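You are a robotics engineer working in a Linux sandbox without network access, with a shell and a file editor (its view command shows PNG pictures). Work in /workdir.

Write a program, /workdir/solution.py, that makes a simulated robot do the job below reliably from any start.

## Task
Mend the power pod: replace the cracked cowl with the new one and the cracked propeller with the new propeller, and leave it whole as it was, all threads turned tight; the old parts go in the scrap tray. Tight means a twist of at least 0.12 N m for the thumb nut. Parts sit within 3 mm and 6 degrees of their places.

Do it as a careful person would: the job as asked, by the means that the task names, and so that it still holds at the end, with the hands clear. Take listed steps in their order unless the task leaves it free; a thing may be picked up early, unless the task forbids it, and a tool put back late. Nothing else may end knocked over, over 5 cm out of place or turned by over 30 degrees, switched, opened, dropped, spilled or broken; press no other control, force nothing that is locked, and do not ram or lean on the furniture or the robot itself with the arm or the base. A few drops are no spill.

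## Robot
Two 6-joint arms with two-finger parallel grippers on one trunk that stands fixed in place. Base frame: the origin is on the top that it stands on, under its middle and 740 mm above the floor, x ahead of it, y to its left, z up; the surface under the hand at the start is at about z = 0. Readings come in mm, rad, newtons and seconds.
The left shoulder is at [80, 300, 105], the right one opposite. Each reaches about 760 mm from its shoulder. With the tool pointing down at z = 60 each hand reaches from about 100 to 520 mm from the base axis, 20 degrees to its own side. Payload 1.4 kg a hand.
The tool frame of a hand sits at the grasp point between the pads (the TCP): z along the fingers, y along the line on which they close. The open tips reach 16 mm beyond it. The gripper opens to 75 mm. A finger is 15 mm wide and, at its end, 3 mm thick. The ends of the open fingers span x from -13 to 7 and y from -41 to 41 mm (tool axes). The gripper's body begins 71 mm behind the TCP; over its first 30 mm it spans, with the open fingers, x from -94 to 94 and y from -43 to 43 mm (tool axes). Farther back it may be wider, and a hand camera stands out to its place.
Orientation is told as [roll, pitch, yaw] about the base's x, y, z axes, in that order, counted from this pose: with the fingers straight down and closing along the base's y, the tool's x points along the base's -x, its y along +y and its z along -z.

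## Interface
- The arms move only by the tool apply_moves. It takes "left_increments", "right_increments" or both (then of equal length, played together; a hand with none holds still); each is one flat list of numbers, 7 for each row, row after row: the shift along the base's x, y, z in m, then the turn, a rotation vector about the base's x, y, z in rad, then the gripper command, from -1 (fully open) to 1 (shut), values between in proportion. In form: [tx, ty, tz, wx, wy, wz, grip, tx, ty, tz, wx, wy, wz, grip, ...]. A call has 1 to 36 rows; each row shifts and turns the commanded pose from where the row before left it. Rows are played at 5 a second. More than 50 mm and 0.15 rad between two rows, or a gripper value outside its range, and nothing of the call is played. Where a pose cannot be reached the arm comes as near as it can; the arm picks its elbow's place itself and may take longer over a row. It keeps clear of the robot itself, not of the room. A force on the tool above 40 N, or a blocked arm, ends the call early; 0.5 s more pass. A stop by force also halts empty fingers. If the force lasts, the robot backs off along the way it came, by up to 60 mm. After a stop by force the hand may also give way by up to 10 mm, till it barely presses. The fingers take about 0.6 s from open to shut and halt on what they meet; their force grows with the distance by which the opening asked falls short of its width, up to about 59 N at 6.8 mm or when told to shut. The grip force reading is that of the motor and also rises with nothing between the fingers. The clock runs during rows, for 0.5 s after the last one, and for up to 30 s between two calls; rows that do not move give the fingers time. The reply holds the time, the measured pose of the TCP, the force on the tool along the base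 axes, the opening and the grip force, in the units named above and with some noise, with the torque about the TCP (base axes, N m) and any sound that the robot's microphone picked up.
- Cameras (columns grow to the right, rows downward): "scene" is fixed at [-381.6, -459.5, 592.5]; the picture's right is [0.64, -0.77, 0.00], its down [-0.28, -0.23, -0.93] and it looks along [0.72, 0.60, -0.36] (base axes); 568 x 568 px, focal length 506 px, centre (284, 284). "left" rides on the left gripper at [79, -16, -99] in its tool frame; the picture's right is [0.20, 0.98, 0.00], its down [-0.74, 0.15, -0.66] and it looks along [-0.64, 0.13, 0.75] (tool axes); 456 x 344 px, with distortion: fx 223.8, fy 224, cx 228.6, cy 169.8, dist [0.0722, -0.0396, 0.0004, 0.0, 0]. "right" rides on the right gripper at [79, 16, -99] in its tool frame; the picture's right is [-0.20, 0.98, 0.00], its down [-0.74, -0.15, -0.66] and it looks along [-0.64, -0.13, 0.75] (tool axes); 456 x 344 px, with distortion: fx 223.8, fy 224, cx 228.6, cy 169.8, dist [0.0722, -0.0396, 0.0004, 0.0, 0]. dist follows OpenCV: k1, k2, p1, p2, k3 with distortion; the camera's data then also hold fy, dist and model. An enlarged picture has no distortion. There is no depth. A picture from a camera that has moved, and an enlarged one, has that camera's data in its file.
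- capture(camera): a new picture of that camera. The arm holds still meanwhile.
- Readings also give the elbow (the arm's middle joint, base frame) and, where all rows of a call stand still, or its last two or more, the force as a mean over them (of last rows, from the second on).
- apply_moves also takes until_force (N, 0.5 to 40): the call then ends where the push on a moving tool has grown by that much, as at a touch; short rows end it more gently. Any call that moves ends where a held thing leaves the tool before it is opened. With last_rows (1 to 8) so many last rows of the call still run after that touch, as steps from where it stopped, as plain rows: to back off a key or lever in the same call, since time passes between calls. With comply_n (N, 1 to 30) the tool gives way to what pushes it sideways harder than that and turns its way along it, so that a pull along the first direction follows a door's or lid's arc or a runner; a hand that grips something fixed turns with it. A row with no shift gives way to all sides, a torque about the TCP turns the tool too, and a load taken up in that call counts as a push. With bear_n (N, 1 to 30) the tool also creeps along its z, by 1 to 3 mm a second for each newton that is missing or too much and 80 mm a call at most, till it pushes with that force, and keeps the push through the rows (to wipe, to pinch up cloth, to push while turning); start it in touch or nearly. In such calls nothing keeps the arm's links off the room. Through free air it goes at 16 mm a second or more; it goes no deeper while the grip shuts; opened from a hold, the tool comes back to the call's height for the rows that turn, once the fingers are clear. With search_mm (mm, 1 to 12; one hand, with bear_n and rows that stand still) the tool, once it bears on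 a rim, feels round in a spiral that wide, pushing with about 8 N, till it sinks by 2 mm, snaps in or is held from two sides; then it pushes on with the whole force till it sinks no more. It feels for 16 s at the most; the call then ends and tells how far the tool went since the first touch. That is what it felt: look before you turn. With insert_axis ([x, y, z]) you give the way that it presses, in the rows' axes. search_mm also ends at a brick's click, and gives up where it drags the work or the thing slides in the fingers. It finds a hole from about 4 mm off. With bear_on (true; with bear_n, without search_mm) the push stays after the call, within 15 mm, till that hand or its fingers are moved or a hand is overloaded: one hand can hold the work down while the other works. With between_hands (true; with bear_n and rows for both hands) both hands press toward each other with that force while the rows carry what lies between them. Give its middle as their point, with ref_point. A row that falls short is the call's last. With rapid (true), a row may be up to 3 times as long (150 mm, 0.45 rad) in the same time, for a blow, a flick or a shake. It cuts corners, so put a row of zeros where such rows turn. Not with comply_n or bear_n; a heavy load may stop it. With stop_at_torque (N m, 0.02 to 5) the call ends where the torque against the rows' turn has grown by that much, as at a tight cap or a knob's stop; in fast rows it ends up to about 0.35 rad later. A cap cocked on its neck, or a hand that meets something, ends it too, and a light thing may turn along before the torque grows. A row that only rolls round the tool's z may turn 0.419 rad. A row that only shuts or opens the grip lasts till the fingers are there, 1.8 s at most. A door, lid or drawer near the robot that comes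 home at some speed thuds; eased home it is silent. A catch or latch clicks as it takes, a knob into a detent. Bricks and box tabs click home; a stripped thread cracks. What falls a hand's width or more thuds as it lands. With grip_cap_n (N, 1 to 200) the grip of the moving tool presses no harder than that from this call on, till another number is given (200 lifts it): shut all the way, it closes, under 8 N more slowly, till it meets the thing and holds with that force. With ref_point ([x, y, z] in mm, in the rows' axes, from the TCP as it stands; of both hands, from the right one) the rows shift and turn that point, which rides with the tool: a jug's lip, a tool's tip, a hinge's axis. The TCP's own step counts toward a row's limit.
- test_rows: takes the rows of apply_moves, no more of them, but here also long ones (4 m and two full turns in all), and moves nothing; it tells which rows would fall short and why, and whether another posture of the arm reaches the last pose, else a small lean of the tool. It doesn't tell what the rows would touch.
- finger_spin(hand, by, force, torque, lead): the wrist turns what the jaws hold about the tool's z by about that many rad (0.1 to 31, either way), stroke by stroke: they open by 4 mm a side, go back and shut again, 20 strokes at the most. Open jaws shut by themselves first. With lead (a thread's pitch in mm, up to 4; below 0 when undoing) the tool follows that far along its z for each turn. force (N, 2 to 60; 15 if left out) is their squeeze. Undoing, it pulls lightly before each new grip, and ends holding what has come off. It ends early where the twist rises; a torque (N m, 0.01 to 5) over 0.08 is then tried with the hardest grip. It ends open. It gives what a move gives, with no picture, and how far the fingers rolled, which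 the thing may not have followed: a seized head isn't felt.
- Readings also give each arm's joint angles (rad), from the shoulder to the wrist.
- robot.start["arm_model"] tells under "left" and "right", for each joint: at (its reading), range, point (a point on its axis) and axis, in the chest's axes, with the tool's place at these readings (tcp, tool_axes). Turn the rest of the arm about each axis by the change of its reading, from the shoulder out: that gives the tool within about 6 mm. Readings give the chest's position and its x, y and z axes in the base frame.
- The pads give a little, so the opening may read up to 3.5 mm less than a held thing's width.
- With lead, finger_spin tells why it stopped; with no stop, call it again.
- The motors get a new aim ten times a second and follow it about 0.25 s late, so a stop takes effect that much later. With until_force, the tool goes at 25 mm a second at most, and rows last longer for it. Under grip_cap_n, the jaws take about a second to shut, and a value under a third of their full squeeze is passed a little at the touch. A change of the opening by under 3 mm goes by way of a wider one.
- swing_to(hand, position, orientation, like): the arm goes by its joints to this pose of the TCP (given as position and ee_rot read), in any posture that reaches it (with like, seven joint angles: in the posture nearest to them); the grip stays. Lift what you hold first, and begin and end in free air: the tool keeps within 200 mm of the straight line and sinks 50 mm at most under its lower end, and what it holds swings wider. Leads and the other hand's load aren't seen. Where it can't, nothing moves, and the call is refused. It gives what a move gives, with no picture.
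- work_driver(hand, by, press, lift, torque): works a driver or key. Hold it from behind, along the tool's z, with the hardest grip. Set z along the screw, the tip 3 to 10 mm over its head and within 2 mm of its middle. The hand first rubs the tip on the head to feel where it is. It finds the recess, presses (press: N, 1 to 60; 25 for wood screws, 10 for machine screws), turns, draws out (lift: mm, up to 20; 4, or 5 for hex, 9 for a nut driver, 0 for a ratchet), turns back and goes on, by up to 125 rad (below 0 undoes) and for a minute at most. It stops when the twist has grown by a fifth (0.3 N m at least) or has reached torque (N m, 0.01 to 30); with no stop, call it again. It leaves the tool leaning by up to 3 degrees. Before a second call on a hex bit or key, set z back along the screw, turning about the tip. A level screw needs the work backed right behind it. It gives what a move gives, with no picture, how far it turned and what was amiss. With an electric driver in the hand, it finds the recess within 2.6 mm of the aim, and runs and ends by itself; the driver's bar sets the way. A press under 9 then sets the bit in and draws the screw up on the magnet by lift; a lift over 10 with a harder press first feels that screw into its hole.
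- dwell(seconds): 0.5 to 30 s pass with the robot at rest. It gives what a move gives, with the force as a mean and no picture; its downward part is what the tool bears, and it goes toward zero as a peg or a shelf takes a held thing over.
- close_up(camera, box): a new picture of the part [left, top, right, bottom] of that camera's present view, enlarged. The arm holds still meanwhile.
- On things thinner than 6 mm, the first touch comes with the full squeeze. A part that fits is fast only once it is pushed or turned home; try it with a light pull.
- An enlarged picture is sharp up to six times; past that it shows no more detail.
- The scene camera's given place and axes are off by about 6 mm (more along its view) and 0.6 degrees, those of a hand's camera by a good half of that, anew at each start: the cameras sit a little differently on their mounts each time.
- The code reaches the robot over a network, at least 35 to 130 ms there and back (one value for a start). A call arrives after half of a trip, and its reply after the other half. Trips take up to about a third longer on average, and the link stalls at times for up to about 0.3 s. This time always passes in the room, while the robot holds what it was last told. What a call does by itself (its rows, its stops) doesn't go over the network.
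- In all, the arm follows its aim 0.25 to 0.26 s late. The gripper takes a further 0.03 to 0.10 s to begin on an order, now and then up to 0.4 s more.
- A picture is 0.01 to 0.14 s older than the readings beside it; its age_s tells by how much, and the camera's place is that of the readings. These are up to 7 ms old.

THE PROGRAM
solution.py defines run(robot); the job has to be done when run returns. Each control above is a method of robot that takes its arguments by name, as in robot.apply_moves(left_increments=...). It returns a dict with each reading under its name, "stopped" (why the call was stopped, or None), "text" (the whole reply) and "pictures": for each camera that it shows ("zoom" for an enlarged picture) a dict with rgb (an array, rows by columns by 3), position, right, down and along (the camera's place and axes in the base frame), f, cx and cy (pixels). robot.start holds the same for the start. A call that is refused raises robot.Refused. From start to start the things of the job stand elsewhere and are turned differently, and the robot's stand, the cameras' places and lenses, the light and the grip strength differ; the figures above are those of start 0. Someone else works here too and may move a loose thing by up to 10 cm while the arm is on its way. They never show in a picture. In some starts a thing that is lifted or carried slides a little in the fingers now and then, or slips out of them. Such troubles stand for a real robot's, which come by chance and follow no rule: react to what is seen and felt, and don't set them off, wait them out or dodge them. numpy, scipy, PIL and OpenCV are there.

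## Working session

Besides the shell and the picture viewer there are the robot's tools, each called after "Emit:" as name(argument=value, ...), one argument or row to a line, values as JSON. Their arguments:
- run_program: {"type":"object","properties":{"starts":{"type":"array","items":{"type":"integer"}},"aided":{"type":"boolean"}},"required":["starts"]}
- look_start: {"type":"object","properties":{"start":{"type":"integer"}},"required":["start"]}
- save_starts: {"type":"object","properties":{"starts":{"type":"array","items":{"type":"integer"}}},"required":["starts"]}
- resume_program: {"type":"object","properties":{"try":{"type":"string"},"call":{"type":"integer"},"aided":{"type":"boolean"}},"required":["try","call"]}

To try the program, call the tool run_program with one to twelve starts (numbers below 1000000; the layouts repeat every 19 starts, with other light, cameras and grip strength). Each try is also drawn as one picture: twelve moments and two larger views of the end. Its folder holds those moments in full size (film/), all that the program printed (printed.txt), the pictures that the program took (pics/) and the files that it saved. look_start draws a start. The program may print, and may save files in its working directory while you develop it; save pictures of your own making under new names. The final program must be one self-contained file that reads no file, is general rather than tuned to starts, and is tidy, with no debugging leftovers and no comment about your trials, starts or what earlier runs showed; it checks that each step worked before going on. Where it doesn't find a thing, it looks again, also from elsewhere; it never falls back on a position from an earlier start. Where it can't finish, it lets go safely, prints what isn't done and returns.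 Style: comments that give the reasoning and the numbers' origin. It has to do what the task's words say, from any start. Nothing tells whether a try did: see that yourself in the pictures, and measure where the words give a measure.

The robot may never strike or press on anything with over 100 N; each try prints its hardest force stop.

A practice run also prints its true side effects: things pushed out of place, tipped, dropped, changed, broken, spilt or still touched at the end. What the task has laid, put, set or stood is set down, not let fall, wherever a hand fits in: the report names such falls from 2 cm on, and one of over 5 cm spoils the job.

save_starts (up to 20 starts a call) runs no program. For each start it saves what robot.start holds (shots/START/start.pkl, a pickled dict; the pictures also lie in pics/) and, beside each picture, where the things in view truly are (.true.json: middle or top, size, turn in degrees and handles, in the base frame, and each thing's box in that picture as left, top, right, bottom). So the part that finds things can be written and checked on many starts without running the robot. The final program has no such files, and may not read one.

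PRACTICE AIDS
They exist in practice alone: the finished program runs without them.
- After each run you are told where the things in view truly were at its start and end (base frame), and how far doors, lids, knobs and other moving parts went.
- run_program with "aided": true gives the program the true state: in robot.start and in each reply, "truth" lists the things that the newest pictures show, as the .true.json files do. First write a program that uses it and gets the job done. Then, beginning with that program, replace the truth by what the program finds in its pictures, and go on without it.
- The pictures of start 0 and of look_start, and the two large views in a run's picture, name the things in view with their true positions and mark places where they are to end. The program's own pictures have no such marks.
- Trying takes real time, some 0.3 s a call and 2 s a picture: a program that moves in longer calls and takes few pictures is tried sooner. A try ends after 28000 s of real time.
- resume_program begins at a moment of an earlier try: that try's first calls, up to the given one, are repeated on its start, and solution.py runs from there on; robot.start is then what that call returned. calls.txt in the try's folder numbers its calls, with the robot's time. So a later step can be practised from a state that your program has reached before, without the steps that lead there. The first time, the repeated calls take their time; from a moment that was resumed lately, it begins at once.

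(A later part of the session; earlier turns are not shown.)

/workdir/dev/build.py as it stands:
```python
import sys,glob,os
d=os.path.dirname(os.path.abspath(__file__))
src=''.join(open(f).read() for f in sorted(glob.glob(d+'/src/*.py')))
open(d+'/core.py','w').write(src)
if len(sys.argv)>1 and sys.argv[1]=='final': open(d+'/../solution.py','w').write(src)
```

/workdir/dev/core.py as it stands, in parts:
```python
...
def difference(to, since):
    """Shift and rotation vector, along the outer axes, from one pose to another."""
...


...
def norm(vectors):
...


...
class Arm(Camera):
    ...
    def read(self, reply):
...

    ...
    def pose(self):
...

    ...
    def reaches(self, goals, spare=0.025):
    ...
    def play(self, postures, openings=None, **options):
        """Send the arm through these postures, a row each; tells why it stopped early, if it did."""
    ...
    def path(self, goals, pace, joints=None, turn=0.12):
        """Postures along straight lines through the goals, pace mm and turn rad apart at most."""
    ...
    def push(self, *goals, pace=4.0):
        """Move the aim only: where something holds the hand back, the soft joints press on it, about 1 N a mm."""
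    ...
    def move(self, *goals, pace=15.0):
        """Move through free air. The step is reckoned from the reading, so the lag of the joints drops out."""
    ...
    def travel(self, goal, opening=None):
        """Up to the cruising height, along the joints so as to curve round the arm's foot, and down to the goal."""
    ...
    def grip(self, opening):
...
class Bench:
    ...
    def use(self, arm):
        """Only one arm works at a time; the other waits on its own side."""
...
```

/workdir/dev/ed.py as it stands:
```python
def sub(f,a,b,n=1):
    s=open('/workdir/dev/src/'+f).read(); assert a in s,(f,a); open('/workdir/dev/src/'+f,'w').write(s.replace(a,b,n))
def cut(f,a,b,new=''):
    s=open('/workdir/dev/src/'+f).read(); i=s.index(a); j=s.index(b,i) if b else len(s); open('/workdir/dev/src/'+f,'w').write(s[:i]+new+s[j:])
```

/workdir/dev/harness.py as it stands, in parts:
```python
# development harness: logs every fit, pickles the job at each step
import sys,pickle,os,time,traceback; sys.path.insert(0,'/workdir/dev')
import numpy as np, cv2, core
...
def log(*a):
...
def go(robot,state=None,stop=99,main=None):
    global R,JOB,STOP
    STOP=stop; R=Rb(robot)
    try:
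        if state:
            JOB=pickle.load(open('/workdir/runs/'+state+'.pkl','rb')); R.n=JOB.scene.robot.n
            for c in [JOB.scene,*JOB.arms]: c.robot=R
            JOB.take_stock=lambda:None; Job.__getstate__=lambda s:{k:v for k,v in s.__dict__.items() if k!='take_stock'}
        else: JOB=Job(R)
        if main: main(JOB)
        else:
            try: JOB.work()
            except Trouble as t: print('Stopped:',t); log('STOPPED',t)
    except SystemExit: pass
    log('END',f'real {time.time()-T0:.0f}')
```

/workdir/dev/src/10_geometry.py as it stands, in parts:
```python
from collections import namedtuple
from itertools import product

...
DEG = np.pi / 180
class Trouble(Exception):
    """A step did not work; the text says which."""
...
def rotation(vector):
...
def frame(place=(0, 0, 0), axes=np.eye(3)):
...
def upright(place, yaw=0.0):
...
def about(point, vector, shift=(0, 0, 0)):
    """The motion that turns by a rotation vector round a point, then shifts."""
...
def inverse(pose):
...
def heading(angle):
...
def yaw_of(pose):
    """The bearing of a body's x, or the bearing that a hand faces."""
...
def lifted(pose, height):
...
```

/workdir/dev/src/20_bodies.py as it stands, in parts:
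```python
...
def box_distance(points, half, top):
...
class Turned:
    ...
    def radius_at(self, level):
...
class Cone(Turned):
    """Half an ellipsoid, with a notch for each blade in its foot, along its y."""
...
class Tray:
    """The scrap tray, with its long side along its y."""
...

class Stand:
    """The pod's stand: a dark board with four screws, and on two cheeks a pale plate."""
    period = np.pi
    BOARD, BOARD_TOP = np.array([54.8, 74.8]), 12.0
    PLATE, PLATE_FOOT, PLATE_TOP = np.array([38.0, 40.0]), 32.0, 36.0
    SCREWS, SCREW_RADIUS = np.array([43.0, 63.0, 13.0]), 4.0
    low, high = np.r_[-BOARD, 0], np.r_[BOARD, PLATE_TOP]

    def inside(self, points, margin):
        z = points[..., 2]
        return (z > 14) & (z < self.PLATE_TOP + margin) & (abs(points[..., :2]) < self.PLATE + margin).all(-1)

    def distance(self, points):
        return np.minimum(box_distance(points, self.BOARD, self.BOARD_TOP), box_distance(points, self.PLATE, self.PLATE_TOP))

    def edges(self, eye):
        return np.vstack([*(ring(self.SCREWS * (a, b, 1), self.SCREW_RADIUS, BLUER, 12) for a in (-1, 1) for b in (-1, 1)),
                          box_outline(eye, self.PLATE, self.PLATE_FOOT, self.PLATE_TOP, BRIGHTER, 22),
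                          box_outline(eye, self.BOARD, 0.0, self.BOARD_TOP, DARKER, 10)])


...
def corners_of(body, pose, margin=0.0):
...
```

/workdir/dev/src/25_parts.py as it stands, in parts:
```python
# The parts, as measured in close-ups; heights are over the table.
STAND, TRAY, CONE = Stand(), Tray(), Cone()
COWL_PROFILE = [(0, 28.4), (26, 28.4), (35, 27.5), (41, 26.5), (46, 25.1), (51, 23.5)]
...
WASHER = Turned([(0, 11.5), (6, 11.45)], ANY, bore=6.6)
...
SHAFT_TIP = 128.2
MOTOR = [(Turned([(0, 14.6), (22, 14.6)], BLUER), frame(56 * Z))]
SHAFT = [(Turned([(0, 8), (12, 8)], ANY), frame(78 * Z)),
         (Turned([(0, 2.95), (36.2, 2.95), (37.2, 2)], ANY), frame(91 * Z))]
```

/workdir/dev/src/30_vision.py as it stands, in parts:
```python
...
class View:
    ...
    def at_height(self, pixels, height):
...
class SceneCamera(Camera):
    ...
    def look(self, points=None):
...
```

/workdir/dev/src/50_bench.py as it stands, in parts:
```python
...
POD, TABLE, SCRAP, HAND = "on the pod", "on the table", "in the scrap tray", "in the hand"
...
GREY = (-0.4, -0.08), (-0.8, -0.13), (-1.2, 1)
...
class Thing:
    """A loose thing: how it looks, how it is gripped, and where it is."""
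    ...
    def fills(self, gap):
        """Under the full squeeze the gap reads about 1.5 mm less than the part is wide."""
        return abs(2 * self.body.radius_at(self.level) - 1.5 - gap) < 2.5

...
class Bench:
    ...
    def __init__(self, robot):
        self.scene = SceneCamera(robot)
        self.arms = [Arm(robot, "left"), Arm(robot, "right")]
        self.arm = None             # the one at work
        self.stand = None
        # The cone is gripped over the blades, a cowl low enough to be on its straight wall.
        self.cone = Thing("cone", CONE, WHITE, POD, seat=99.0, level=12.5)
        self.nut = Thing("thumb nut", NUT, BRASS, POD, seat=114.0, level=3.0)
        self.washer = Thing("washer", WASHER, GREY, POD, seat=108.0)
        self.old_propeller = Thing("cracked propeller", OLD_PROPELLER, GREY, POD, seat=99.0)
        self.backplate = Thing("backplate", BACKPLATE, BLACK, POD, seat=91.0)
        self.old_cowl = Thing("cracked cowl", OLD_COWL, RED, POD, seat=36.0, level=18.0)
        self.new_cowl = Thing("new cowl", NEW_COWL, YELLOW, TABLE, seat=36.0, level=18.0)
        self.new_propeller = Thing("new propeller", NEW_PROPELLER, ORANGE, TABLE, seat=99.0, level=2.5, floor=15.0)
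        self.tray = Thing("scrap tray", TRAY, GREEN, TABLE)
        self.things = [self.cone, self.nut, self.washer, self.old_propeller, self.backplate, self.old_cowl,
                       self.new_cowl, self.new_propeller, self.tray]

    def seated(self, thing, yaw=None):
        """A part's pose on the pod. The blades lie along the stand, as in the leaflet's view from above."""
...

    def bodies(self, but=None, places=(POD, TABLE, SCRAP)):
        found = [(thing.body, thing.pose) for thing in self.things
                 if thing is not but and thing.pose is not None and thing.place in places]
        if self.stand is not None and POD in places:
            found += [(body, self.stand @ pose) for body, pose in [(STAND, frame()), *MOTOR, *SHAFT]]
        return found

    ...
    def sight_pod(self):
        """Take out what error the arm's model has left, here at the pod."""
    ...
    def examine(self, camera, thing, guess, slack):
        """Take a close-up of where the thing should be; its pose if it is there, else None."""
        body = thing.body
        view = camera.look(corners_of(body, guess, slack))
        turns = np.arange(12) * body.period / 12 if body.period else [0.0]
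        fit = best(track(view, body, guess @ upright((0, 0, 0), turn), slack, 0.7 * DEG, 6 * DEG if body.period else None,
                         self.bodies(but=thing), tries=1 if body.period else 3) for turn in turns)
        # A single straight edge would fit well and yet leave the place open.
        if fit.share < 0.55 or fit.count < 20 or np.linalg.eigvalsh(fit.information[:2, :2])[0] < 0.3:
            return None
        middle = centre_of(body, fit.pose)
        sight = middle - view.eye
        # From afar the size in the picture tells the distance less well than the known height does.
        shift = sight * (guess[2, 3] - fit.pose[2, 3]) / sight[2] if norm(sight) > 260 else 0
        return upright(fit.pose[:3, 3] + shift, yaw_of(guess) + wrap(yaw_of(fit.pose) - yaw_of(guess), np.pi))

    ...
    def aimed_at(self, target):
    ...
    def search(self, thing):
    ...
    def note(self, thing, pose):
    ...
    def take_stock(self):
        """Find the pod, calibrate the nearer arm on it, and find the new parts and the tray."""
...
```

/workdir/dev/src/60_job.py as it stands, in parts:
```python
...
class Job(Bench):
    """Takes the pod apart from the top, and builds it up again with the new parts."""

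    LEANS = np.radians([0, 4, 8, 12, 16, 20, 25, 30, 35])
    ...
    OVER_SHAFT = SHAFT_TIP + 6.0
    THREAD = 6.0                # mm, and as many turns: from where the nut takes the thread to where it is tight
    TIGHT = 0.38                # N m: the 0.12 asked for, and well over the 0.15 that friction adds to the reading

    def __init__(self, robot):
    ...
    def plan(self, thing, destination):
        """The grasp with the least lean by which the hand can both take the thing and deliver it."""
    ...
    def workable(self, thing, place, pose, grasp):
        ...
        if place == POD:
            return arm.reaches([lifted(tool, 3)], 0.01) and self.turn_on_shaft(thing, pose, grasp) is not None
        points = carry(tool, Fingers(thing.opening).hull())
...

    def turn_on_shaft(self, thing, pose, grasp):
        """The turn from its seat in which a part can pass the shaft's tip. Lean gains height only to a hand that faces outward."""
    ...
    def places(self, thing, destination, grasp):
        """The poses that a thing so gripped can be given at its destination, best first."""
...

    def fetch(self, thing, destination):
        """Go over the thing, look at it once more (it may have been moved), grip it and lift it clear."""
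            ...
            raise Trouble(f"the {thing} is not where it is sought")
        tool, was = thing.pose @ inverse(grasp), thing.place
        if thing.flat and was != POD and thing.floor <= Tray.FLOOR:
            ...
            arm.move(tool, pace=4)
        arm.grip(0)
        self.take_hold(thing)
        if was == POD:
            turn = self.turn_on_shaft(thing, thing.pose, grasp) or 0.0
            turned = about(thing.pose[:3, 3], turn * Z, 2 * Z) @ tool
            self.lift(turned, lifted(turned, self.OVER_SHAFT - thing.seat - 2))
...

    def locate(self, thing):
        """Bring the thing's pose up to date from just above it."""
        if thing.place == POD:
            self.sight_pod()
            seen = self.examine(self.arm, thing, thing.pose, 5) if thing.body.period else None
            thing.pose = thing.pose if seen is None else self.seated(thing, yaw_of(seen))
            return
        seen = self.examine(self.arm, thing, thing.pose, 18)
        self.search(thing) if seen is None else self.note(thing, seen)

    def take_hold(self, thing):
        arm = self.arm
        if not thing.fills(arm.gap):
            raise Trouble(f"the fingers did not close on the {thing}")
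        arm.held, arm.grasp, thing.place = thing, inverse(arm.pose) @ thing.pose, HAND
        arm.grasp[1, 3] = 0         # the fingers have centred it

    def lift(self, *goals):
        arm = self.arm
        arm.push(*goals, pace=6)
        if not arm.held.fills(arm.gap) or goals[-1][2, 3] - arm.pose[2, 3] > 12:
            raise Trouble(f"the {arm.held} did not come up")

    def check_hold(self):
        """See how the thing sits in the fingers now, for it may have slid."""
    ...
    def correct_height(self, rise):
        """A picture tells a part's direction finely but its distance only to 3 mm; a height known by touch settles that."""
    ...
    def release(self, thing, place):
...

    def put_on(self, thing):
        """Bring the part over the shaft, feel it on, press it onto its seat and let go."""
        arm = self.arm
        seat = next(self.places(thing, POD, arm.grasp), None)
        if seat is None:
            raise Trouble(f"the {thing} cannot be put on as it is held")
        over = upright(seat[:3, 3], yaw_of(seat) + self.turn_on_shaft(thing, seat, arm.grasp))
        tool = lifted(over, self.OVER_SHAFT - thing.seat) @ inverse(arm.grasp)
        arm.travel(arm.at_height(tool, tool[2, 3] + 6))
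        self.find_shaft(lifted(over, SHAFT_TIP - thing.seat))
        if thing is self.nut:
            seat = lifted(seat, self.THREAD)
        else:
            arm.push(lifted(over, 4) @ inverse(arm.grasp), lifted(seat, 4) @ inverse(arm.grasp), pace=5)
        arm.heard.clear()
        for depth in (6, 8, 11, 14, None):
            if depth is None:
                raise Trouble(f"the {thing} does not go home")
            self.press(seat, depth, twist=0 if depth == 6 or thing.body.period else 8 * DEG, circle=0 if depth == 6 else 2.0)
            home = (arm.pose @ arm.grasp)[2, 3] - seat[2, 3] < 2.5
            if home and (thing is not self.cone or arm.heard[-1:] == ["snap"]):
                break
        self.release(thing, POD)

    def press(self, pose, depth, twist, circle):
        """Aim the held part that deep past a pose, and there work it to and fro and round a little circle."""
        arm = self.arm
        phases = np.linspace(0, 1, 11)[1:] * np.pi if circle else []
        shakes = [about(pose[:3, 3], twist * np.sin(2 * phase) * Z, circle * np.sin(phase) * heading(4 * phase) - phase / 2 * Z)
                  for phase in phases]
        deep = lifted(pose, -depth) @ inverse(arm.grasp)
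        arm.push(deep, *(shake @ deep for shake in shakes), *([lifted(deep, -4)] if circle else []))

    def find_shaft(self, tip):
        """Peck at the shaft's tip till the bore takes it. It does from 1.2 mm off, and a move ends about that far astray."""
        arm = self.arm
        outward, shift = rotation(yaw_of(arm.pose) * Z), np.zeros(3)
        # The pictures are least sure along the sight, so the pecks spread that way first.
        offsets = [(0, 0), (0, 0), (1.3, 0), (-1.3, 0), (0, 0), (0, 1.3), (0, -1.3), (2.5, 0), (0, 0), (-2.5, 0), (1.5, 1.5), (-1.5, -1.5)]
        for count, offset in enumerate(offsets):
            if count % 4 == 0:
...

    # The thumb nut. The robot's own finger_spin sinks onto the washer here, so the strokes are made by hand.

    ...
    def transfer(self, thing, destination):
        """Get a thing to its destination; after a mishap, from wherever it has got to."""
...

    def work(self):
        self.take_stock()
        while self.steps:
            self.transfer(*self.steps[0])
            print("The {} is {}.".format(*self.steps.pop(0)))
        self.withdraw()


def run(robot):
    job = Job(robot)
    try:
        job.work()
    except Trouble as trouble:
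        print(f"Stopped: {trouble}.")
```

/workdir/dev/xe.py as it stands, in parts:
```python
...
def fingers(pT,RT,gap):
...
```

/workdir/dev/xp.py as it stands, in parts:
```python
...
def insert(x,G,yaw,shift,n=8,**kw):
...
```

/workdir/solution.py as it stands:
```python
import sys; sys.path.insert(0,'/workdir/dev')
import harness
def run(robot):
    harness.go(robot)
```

```bash
cd /workdir/dev; cat > /tmp/e1.py <<'EOF'
import sys; sys.path.insert(0,'/workdir/dev')
from ed import *
sub('50_bench.py','''        """Under the full squeeze the gap reads about 1.5 mm less than the part is wide."""
        return abs(2 * self.body.radius_at(self.level) - 1.5 - gap) < 2.5''',
'''        """The pads give by up to 3.5 mm, and a grip off the middle of a round part is narrower still."""
        return -6 < gap - 2 * self.body.radius_at(self.level) < 1.5''')
sub('50_bench.py','Thing("washer", WASHER, GREY, POD, seat=108.0)','Thing("washer", WASHER, GREY, POD, seat=108.0, level=2.5)')
# the rest
sub('20_bodies.py','''class Stand:
''','''class Rest:
    """The strip of wood, with a pin, that the new propeller lies on. It is hard to tell from the table."""
    PIN_FOOT = 15.0
    low, high = np.array([-16.0, -60.0, 0.0]), np.array([16.0, 60.0, 23.0])

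    def inside(self, points, margin):
        return np.zeros(points.shape[:-1], bool)

    def distance(self, points):
        return box_distance(points, self.high[:2], self.high[2])


class Stand:
''')
sub('25_parts.py','STAND, TRAY, CONE = Stand(), Tray(), Cone()','STAND, TRAY, REST, CONE = Stand(), Tray(), Rest(), Cone()')
sub('50_bench.py','level=2.5, floor=15.0)','level=2.5, floor=Rest.PIN_FOOT)')
sub('50_bench.py','''        self.stand = None
''','''        self.stand = None
        self.rest = None            # its pose, once the new propeller is off it
''')
sub('50_bench.py','''            found += [(body, self.stand @ pose) for body, pose in [(STAND, frame()), *MOTOR, *SHAFT]]
        return found''','''            found += [(body, self.stand @ pose) for body, pose in [(STAND, frame()), *MOTOR, *SHAFT]]
        return found + ([] if self.rest is None else [(REST, self.rest)])''')
sub('50_bench.py','''    def bodies(self, but=None, places=(POD, TABLE, SCRAP)):
        found = [(thing.body, thing.pose) for thing in self.things
                 if thing is not but and thing.pose is not None and thing.place in places]
        if self.stand is not None and POD in places:''','''    def bodies(self, but=None):
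        found = [(thing.body, thing.pose) for thing in self.things
                 if thing is not but and thing.pose is not None and thing.place != HAND]
        if self.stand is not None:''')
# finer turns, round envelope
sub('50_bench.py','''        view = camera.look(corners_of(body, guess, slack))
        turns = np.arange(12) * body.period / 12 if body.period else [0.0]
''','''        turns = np.arange(24) * body.period / 24 if body.period else [0.0]
        view = camera.look(np.vstack([corners_of(body, guess @ upright((0, 0, 0), turn), slack) for turn in turns]))
''')
sub('60_job.py','''            return arm.reaches([lifted(tool, 3)], 0.01) and self.turn_on_shaft(thing, pose, grasp) is not None''',
'''            twisted = [about(pose[:3, 3], side * self.TWIST * Z, 3 * Z) @ tool for side in (-1, 0, 1)]
            return arm.reaches(twisted, 0.01) and self.turn_on_shaft(thing, pose, grasp) is not None''')
sub('60_job.py','''    THREAD = 6.0 ''','''    TWIST = 12 * DEG            # to and fro, to work a part onto the shaft
    THREAD = 6.0 ''')
sub('60_job.py','''        arm.grip(0)
        self.take_hold(thing)
        if was == POD:''','''        arm.grip(0)
        self.take_hold(thing)
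        if thing.floor == Rest.PIN_FOOT:
            self.rest, thing.floor = upright(thing.pose[:3, 3] * (1, 1, 0), yaw_of(thing.pose)), 0.0
        if was == POD:''')
cut('60_job.py','''    def locate(self, thing):''','''    def take_hold(self''','''    def locate(self, thing):
        """Bring the thing's pose up to date from just above it."""
        if thing.place == POD:
            self.sight_pod()
            if isinstance(thing.body, Propeller):
                self.find_blades(thing)
            return
        seen = self.examine(self.arm, thing, thing.pose, 18)
        self.search(thing) if seen is None else self.note(thing, seen)
        if thing.floor == Rest.PIN_FOOT and thing.pose[2, 3] < Rest.PIN_FOOT / 2:
            thing.floor = 0.0       # it has been taken off its rest

    def find_blades(self, propeller):
        """A propeller turns freely on the shaft, so a touch may have swung it."""
        seen = self.examine(self.arm, propeller, propeller.pose, 5)
        if seen is None:
            seen = self.examine(self.aimed_at(propeller.pose[:3, 3]), propeller, propeller.pose, 8)
        if seen is None:
            raise Trouble(f"the {propeller} is not seen on the pod")
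        propeller.pose = self.seated(propeller, yaw_of(seen))

''')
cut('60_job.py','''    def put_on(self, thing):''','''    # The thumb nut.''','''    def put_on(self, thing):
        """Bring the part over the shaft, feel it on, press it onto its seat and let go."""
        arm = self.arm
        seat = next(self.places(thing, POD, arm.grasp), None)
        if seat is None:
            raise Trouble(f"the {thing} cannot be put on as it is held")
        turned = upright(seat[:3, 3], yaw_of(seat) + self.turn_on_shaft(thing, seat, arm.grasp))
        over = lifted(turned, self.OVER_SHAFT - thing.seat)
        arm.travel(arm.at_height(over @ inverse(arm.grasp), (over @ inverse(arm.grasp))[2, 3] + 6))
        if thing is self.cone:
            self.snap_on(seat, over)
        else:
            self.find_shaft(lifted(turned, SHAFT_TIP - thing.seat), over)
            if thing is not self.nut:
                arm.push(lifted(turned, 4) @ inverse(arm.grasp), lifted(seat, 4) @ inverse(arm.grasp), pace=5)
            self.press_home(lifted(seat, self.THREAD) if thing is self.nut else seat)
        self.release(thing, POD)

    def pecks(self, pose, over, depth, twist, circle):
        """Press the held part at a pose and at spots round it, lifting it in between; yields how far off it comes to rest."""
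        arm = self.arm
        outward, shift = rotation(yaw_of(arm.pose) * Z), np.zeros(3)
        for offsets in self.PECKS:
            self.check_hold()
            self.sight_pod()
            arm.move(lifted(pose, 4.5) @ inverse(arm.grasp), pace=5)
            for offset in offsets:
                aim = frame(outward @ (*offset, 0)) @ pose
                arm.aim = arm.joints
                arm.push(frame(shift + 3 * Z) @ aim @ inverse(arm.grasp))
                self.press(frame(shift) @ aim, depth, twist, circle)
                off = (arm.pose @ arm.grasp - aim)[:3, 3]
                yield off
                shift -= 0.5 * off * (1, 1, 0)
                arm.push(lifted(pose, 4.5) @ inverse(arm.grasp))
            arm.move(over @ inverse(arm.grasp), pace=6)

    def find_shaft(self, tip, over):
        """The bore takes the shaft's tip from 1.2 mm off, and a move ends about that far astray."""
        for count, off in enumerate(self.pecks(tip, over, 4.7, self.TWIST, 1.5)):
            if off[2] < -4.5:
                return
            # Stuck, it rests on the tip's chamfer, which tells its height in the fingers.
            if count % len(self.PECKS[0]) == 0 and abs(off[2] + 0.8) > 1:
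                self.correct_height(-0.7 * (off[2] + 0.8))
        raise Trouble(f"the {self.arm.held} does not find the shaft")

    def snap_on(self, seat, over):
        """The cone snaps onto the backplate under about 4 N if it is within 2 mm of the middle."""
        self.arm.heard.clear()
        for _ in self.pecks(seat, over, 8, 0, 0):
            if self.arm.heard[-1:] == ["snap"]:
                return
        raise Trouble("the cone does not snap on")

    def press_home(self, seat):
        arm = self.arm
        for depth, circle in ((6, 0), (8, 2), (11, 2), (14, 2)):
            self.press(seat, depth, 0 if arm.held.body.period else 8 * DEG, circle)
            if (arm.pose @ arm.grasp)[2, 3] - seat[2, 3] < 2.5:
                return
        raise Trouble(f"the {arm.held} does not go home")

    def press(self, pose, depth, twist, circle):
        """Aim the held part that deep past a pose, and there work it to and fro and round a little circle."""
        arm = self.arm
        phases = np.linspace(0, 1, 11)[1:] * np.pi if circle else []
        shakes = [about(pose[:3, 3], twist * np.sin(2 * phase) * Z, circle * np.sin(phase) * heading(4 * phase) - phase / 2 * Z)
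                  for phase in phases]
        deep = lifted(pose, -depth) @ inverse(arm.grasp)
        arm.push(deep, *(shake @ deep for shake in shakes), *([lifted(deep, -4)] if circle else []))

''')
sub('60_job.py','''    THREAD = 6.0 ''','''    # Offsets of the pecks (outward, sideways), with a fresh look before each round. The pictures
    # are least sure along the sight, so the pecks spread that way first.
    PECKS = [[(0, 0), (0, 0), (1.3, 0), (-1.3, 0)], [(0, 0), (0, 1.3), (0, -1.3), (2.5, 0)],
             [(0, 0), (-2.5, 0), (1.5, 1.5), (-1.5, -1.5)]]
    THREAD = 6.0 ''')
cut('60_job.py','''    def work(self):''',None,'''    def work(self):
        self.take_stock()
        while self.steps:
            self.transfer(*self.steps[0])
            self.steps.pop(0)

    def leave(self):
        """End with an empty hand, clear of everything."""
        for step in (self.recover, self.let_go, self.withdraw) if self.arm else ():
            with suppress(Trouble):
                step()

    def let_go(self):
        """If no better place was found for it, the held thing is lowered till it rests on whatever lies below."""
        arm = self.arm
        if arm.held:
            with suppress(Trouble):
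                arm.play(arm.path([lifted(arm.pose, -(arm.pose @ arm.grasp)[2, 3] - 10)], 5), until_force=8)
            self.release(arm.held, TABLE)


def run(robot):
    job = Job(robot)
    try:
        job.work()
        print("The pod is mended, and the cracked parts are in the scrap tray.")
    except Trouble as trouble:
        print(f"Stopped: {trouble}.")
        for thing, destination in job.steps:
            print(f"Not done: putting the {thing} {destination}.")
    finally:
        job.leave()
''')
sub('10_geometry.py','from itertools import product','from contextlib import suppress\nfrom itertools import product')
EOF
python3 /tmp/e1.py && python3 build.py && python3 - <<'EOF'
s=open('/workdir/dev/harness.py').read()
s=s.replace("except Trouble as t: print('Stopped:',t); log('STOPPED',t)","except Trouble as t: print('Stopped:',t); log('STOPPED',t)\n            JOB.leave()")
open('/workdir/dev/harness.py','w').write(s)
EOF
python3 -c "import core"; grep -n "def recover" -A18 src/60_job.py
```

```text
422:    def recover(self):
423-        """Empty the hand safely: what it still holds is set down on the table."""
424-        arm = self.arm
425-        thing = arm.held
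426-        if thing and thing.fills(arm.gap):
427-            pose = arm.pose @ arm.grasp
428-            if norm((pose - self.stand)[:2, 3]) < 10 and pose[2, 3] < self.OVER_SHAFT:
429-                arm.push(arm.at_height(arm.pose, arm.pose[2, 3] + self.OVER_SHAFT - pose[2, 3]), pace=6)
430-            return self.set_down(thing, TABLE)
431-        if thing:
432-            pose = arm.pose @ arm.grasp
433-            arm.held, thing.place, thing.floor = None, TABLE, 0.0
434-            thing.pose = upright(pose[:3, 3] * (1, 1, 0), yaw_of(pose))
435-        arm.grip(min(max(arm.gap + 10, 30), arm.OPEN))
436-
437-    def work(self):
438-        self.take_stock()
439-        while self.steps:
440-            self.transfer(*self.steps[0])
```

```bash
cd /workdir/dev; cat > /tmp/e2.py <<'EOF'
import sys; sys.path.insert(0,'/workdir/dev')
from ed import *
cut('60_job.py','''    def fetch(self, thing, destination):''','''        tool, was = thing.pose @ inverse(grasp), thing.place''','''    def approach(self, thing, destination):
        """Go over the thing and look at it once more, for it may have been moved; tells the grasp to take it with."""
        arm = self.arm
        for attempt in range(5):
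            expected, grasp = thing.pose, self.plan(thing, destination)
            tool = expected @ inverse(grasp)
            over = arm.at_height(tool, tool[2, 3] + thing.headroom)
            arm.travel(over, thing.opening)
            self.locate(thing)
            self.use(arm)
            moved, stayed = difference(thing.pose, expected), norm((arm.pose - over)[:3, 3]) < 15
            # A look from elsewhere is less exact, so it counts only when it is borne out by another.
            if norm(moved[:3]) < 12 and norm(moved[3:]) < 6 * DEG and (stayed or attempt):
                if not stayed:
                    arm.travel(over, thing.opening)
                return grasp
        raise Trouble(f"the {thing} is not where it is sought")

    def fetch(self, thing, destination):
        """Grip the thing and lift it clear."""
        arm, grasp = self.arm, self.approach(thing, destination)
''')
EOF
python3 /tmp/e2.py && python3 build.py && python3 -c "import core"
```

```text
(no output)
```

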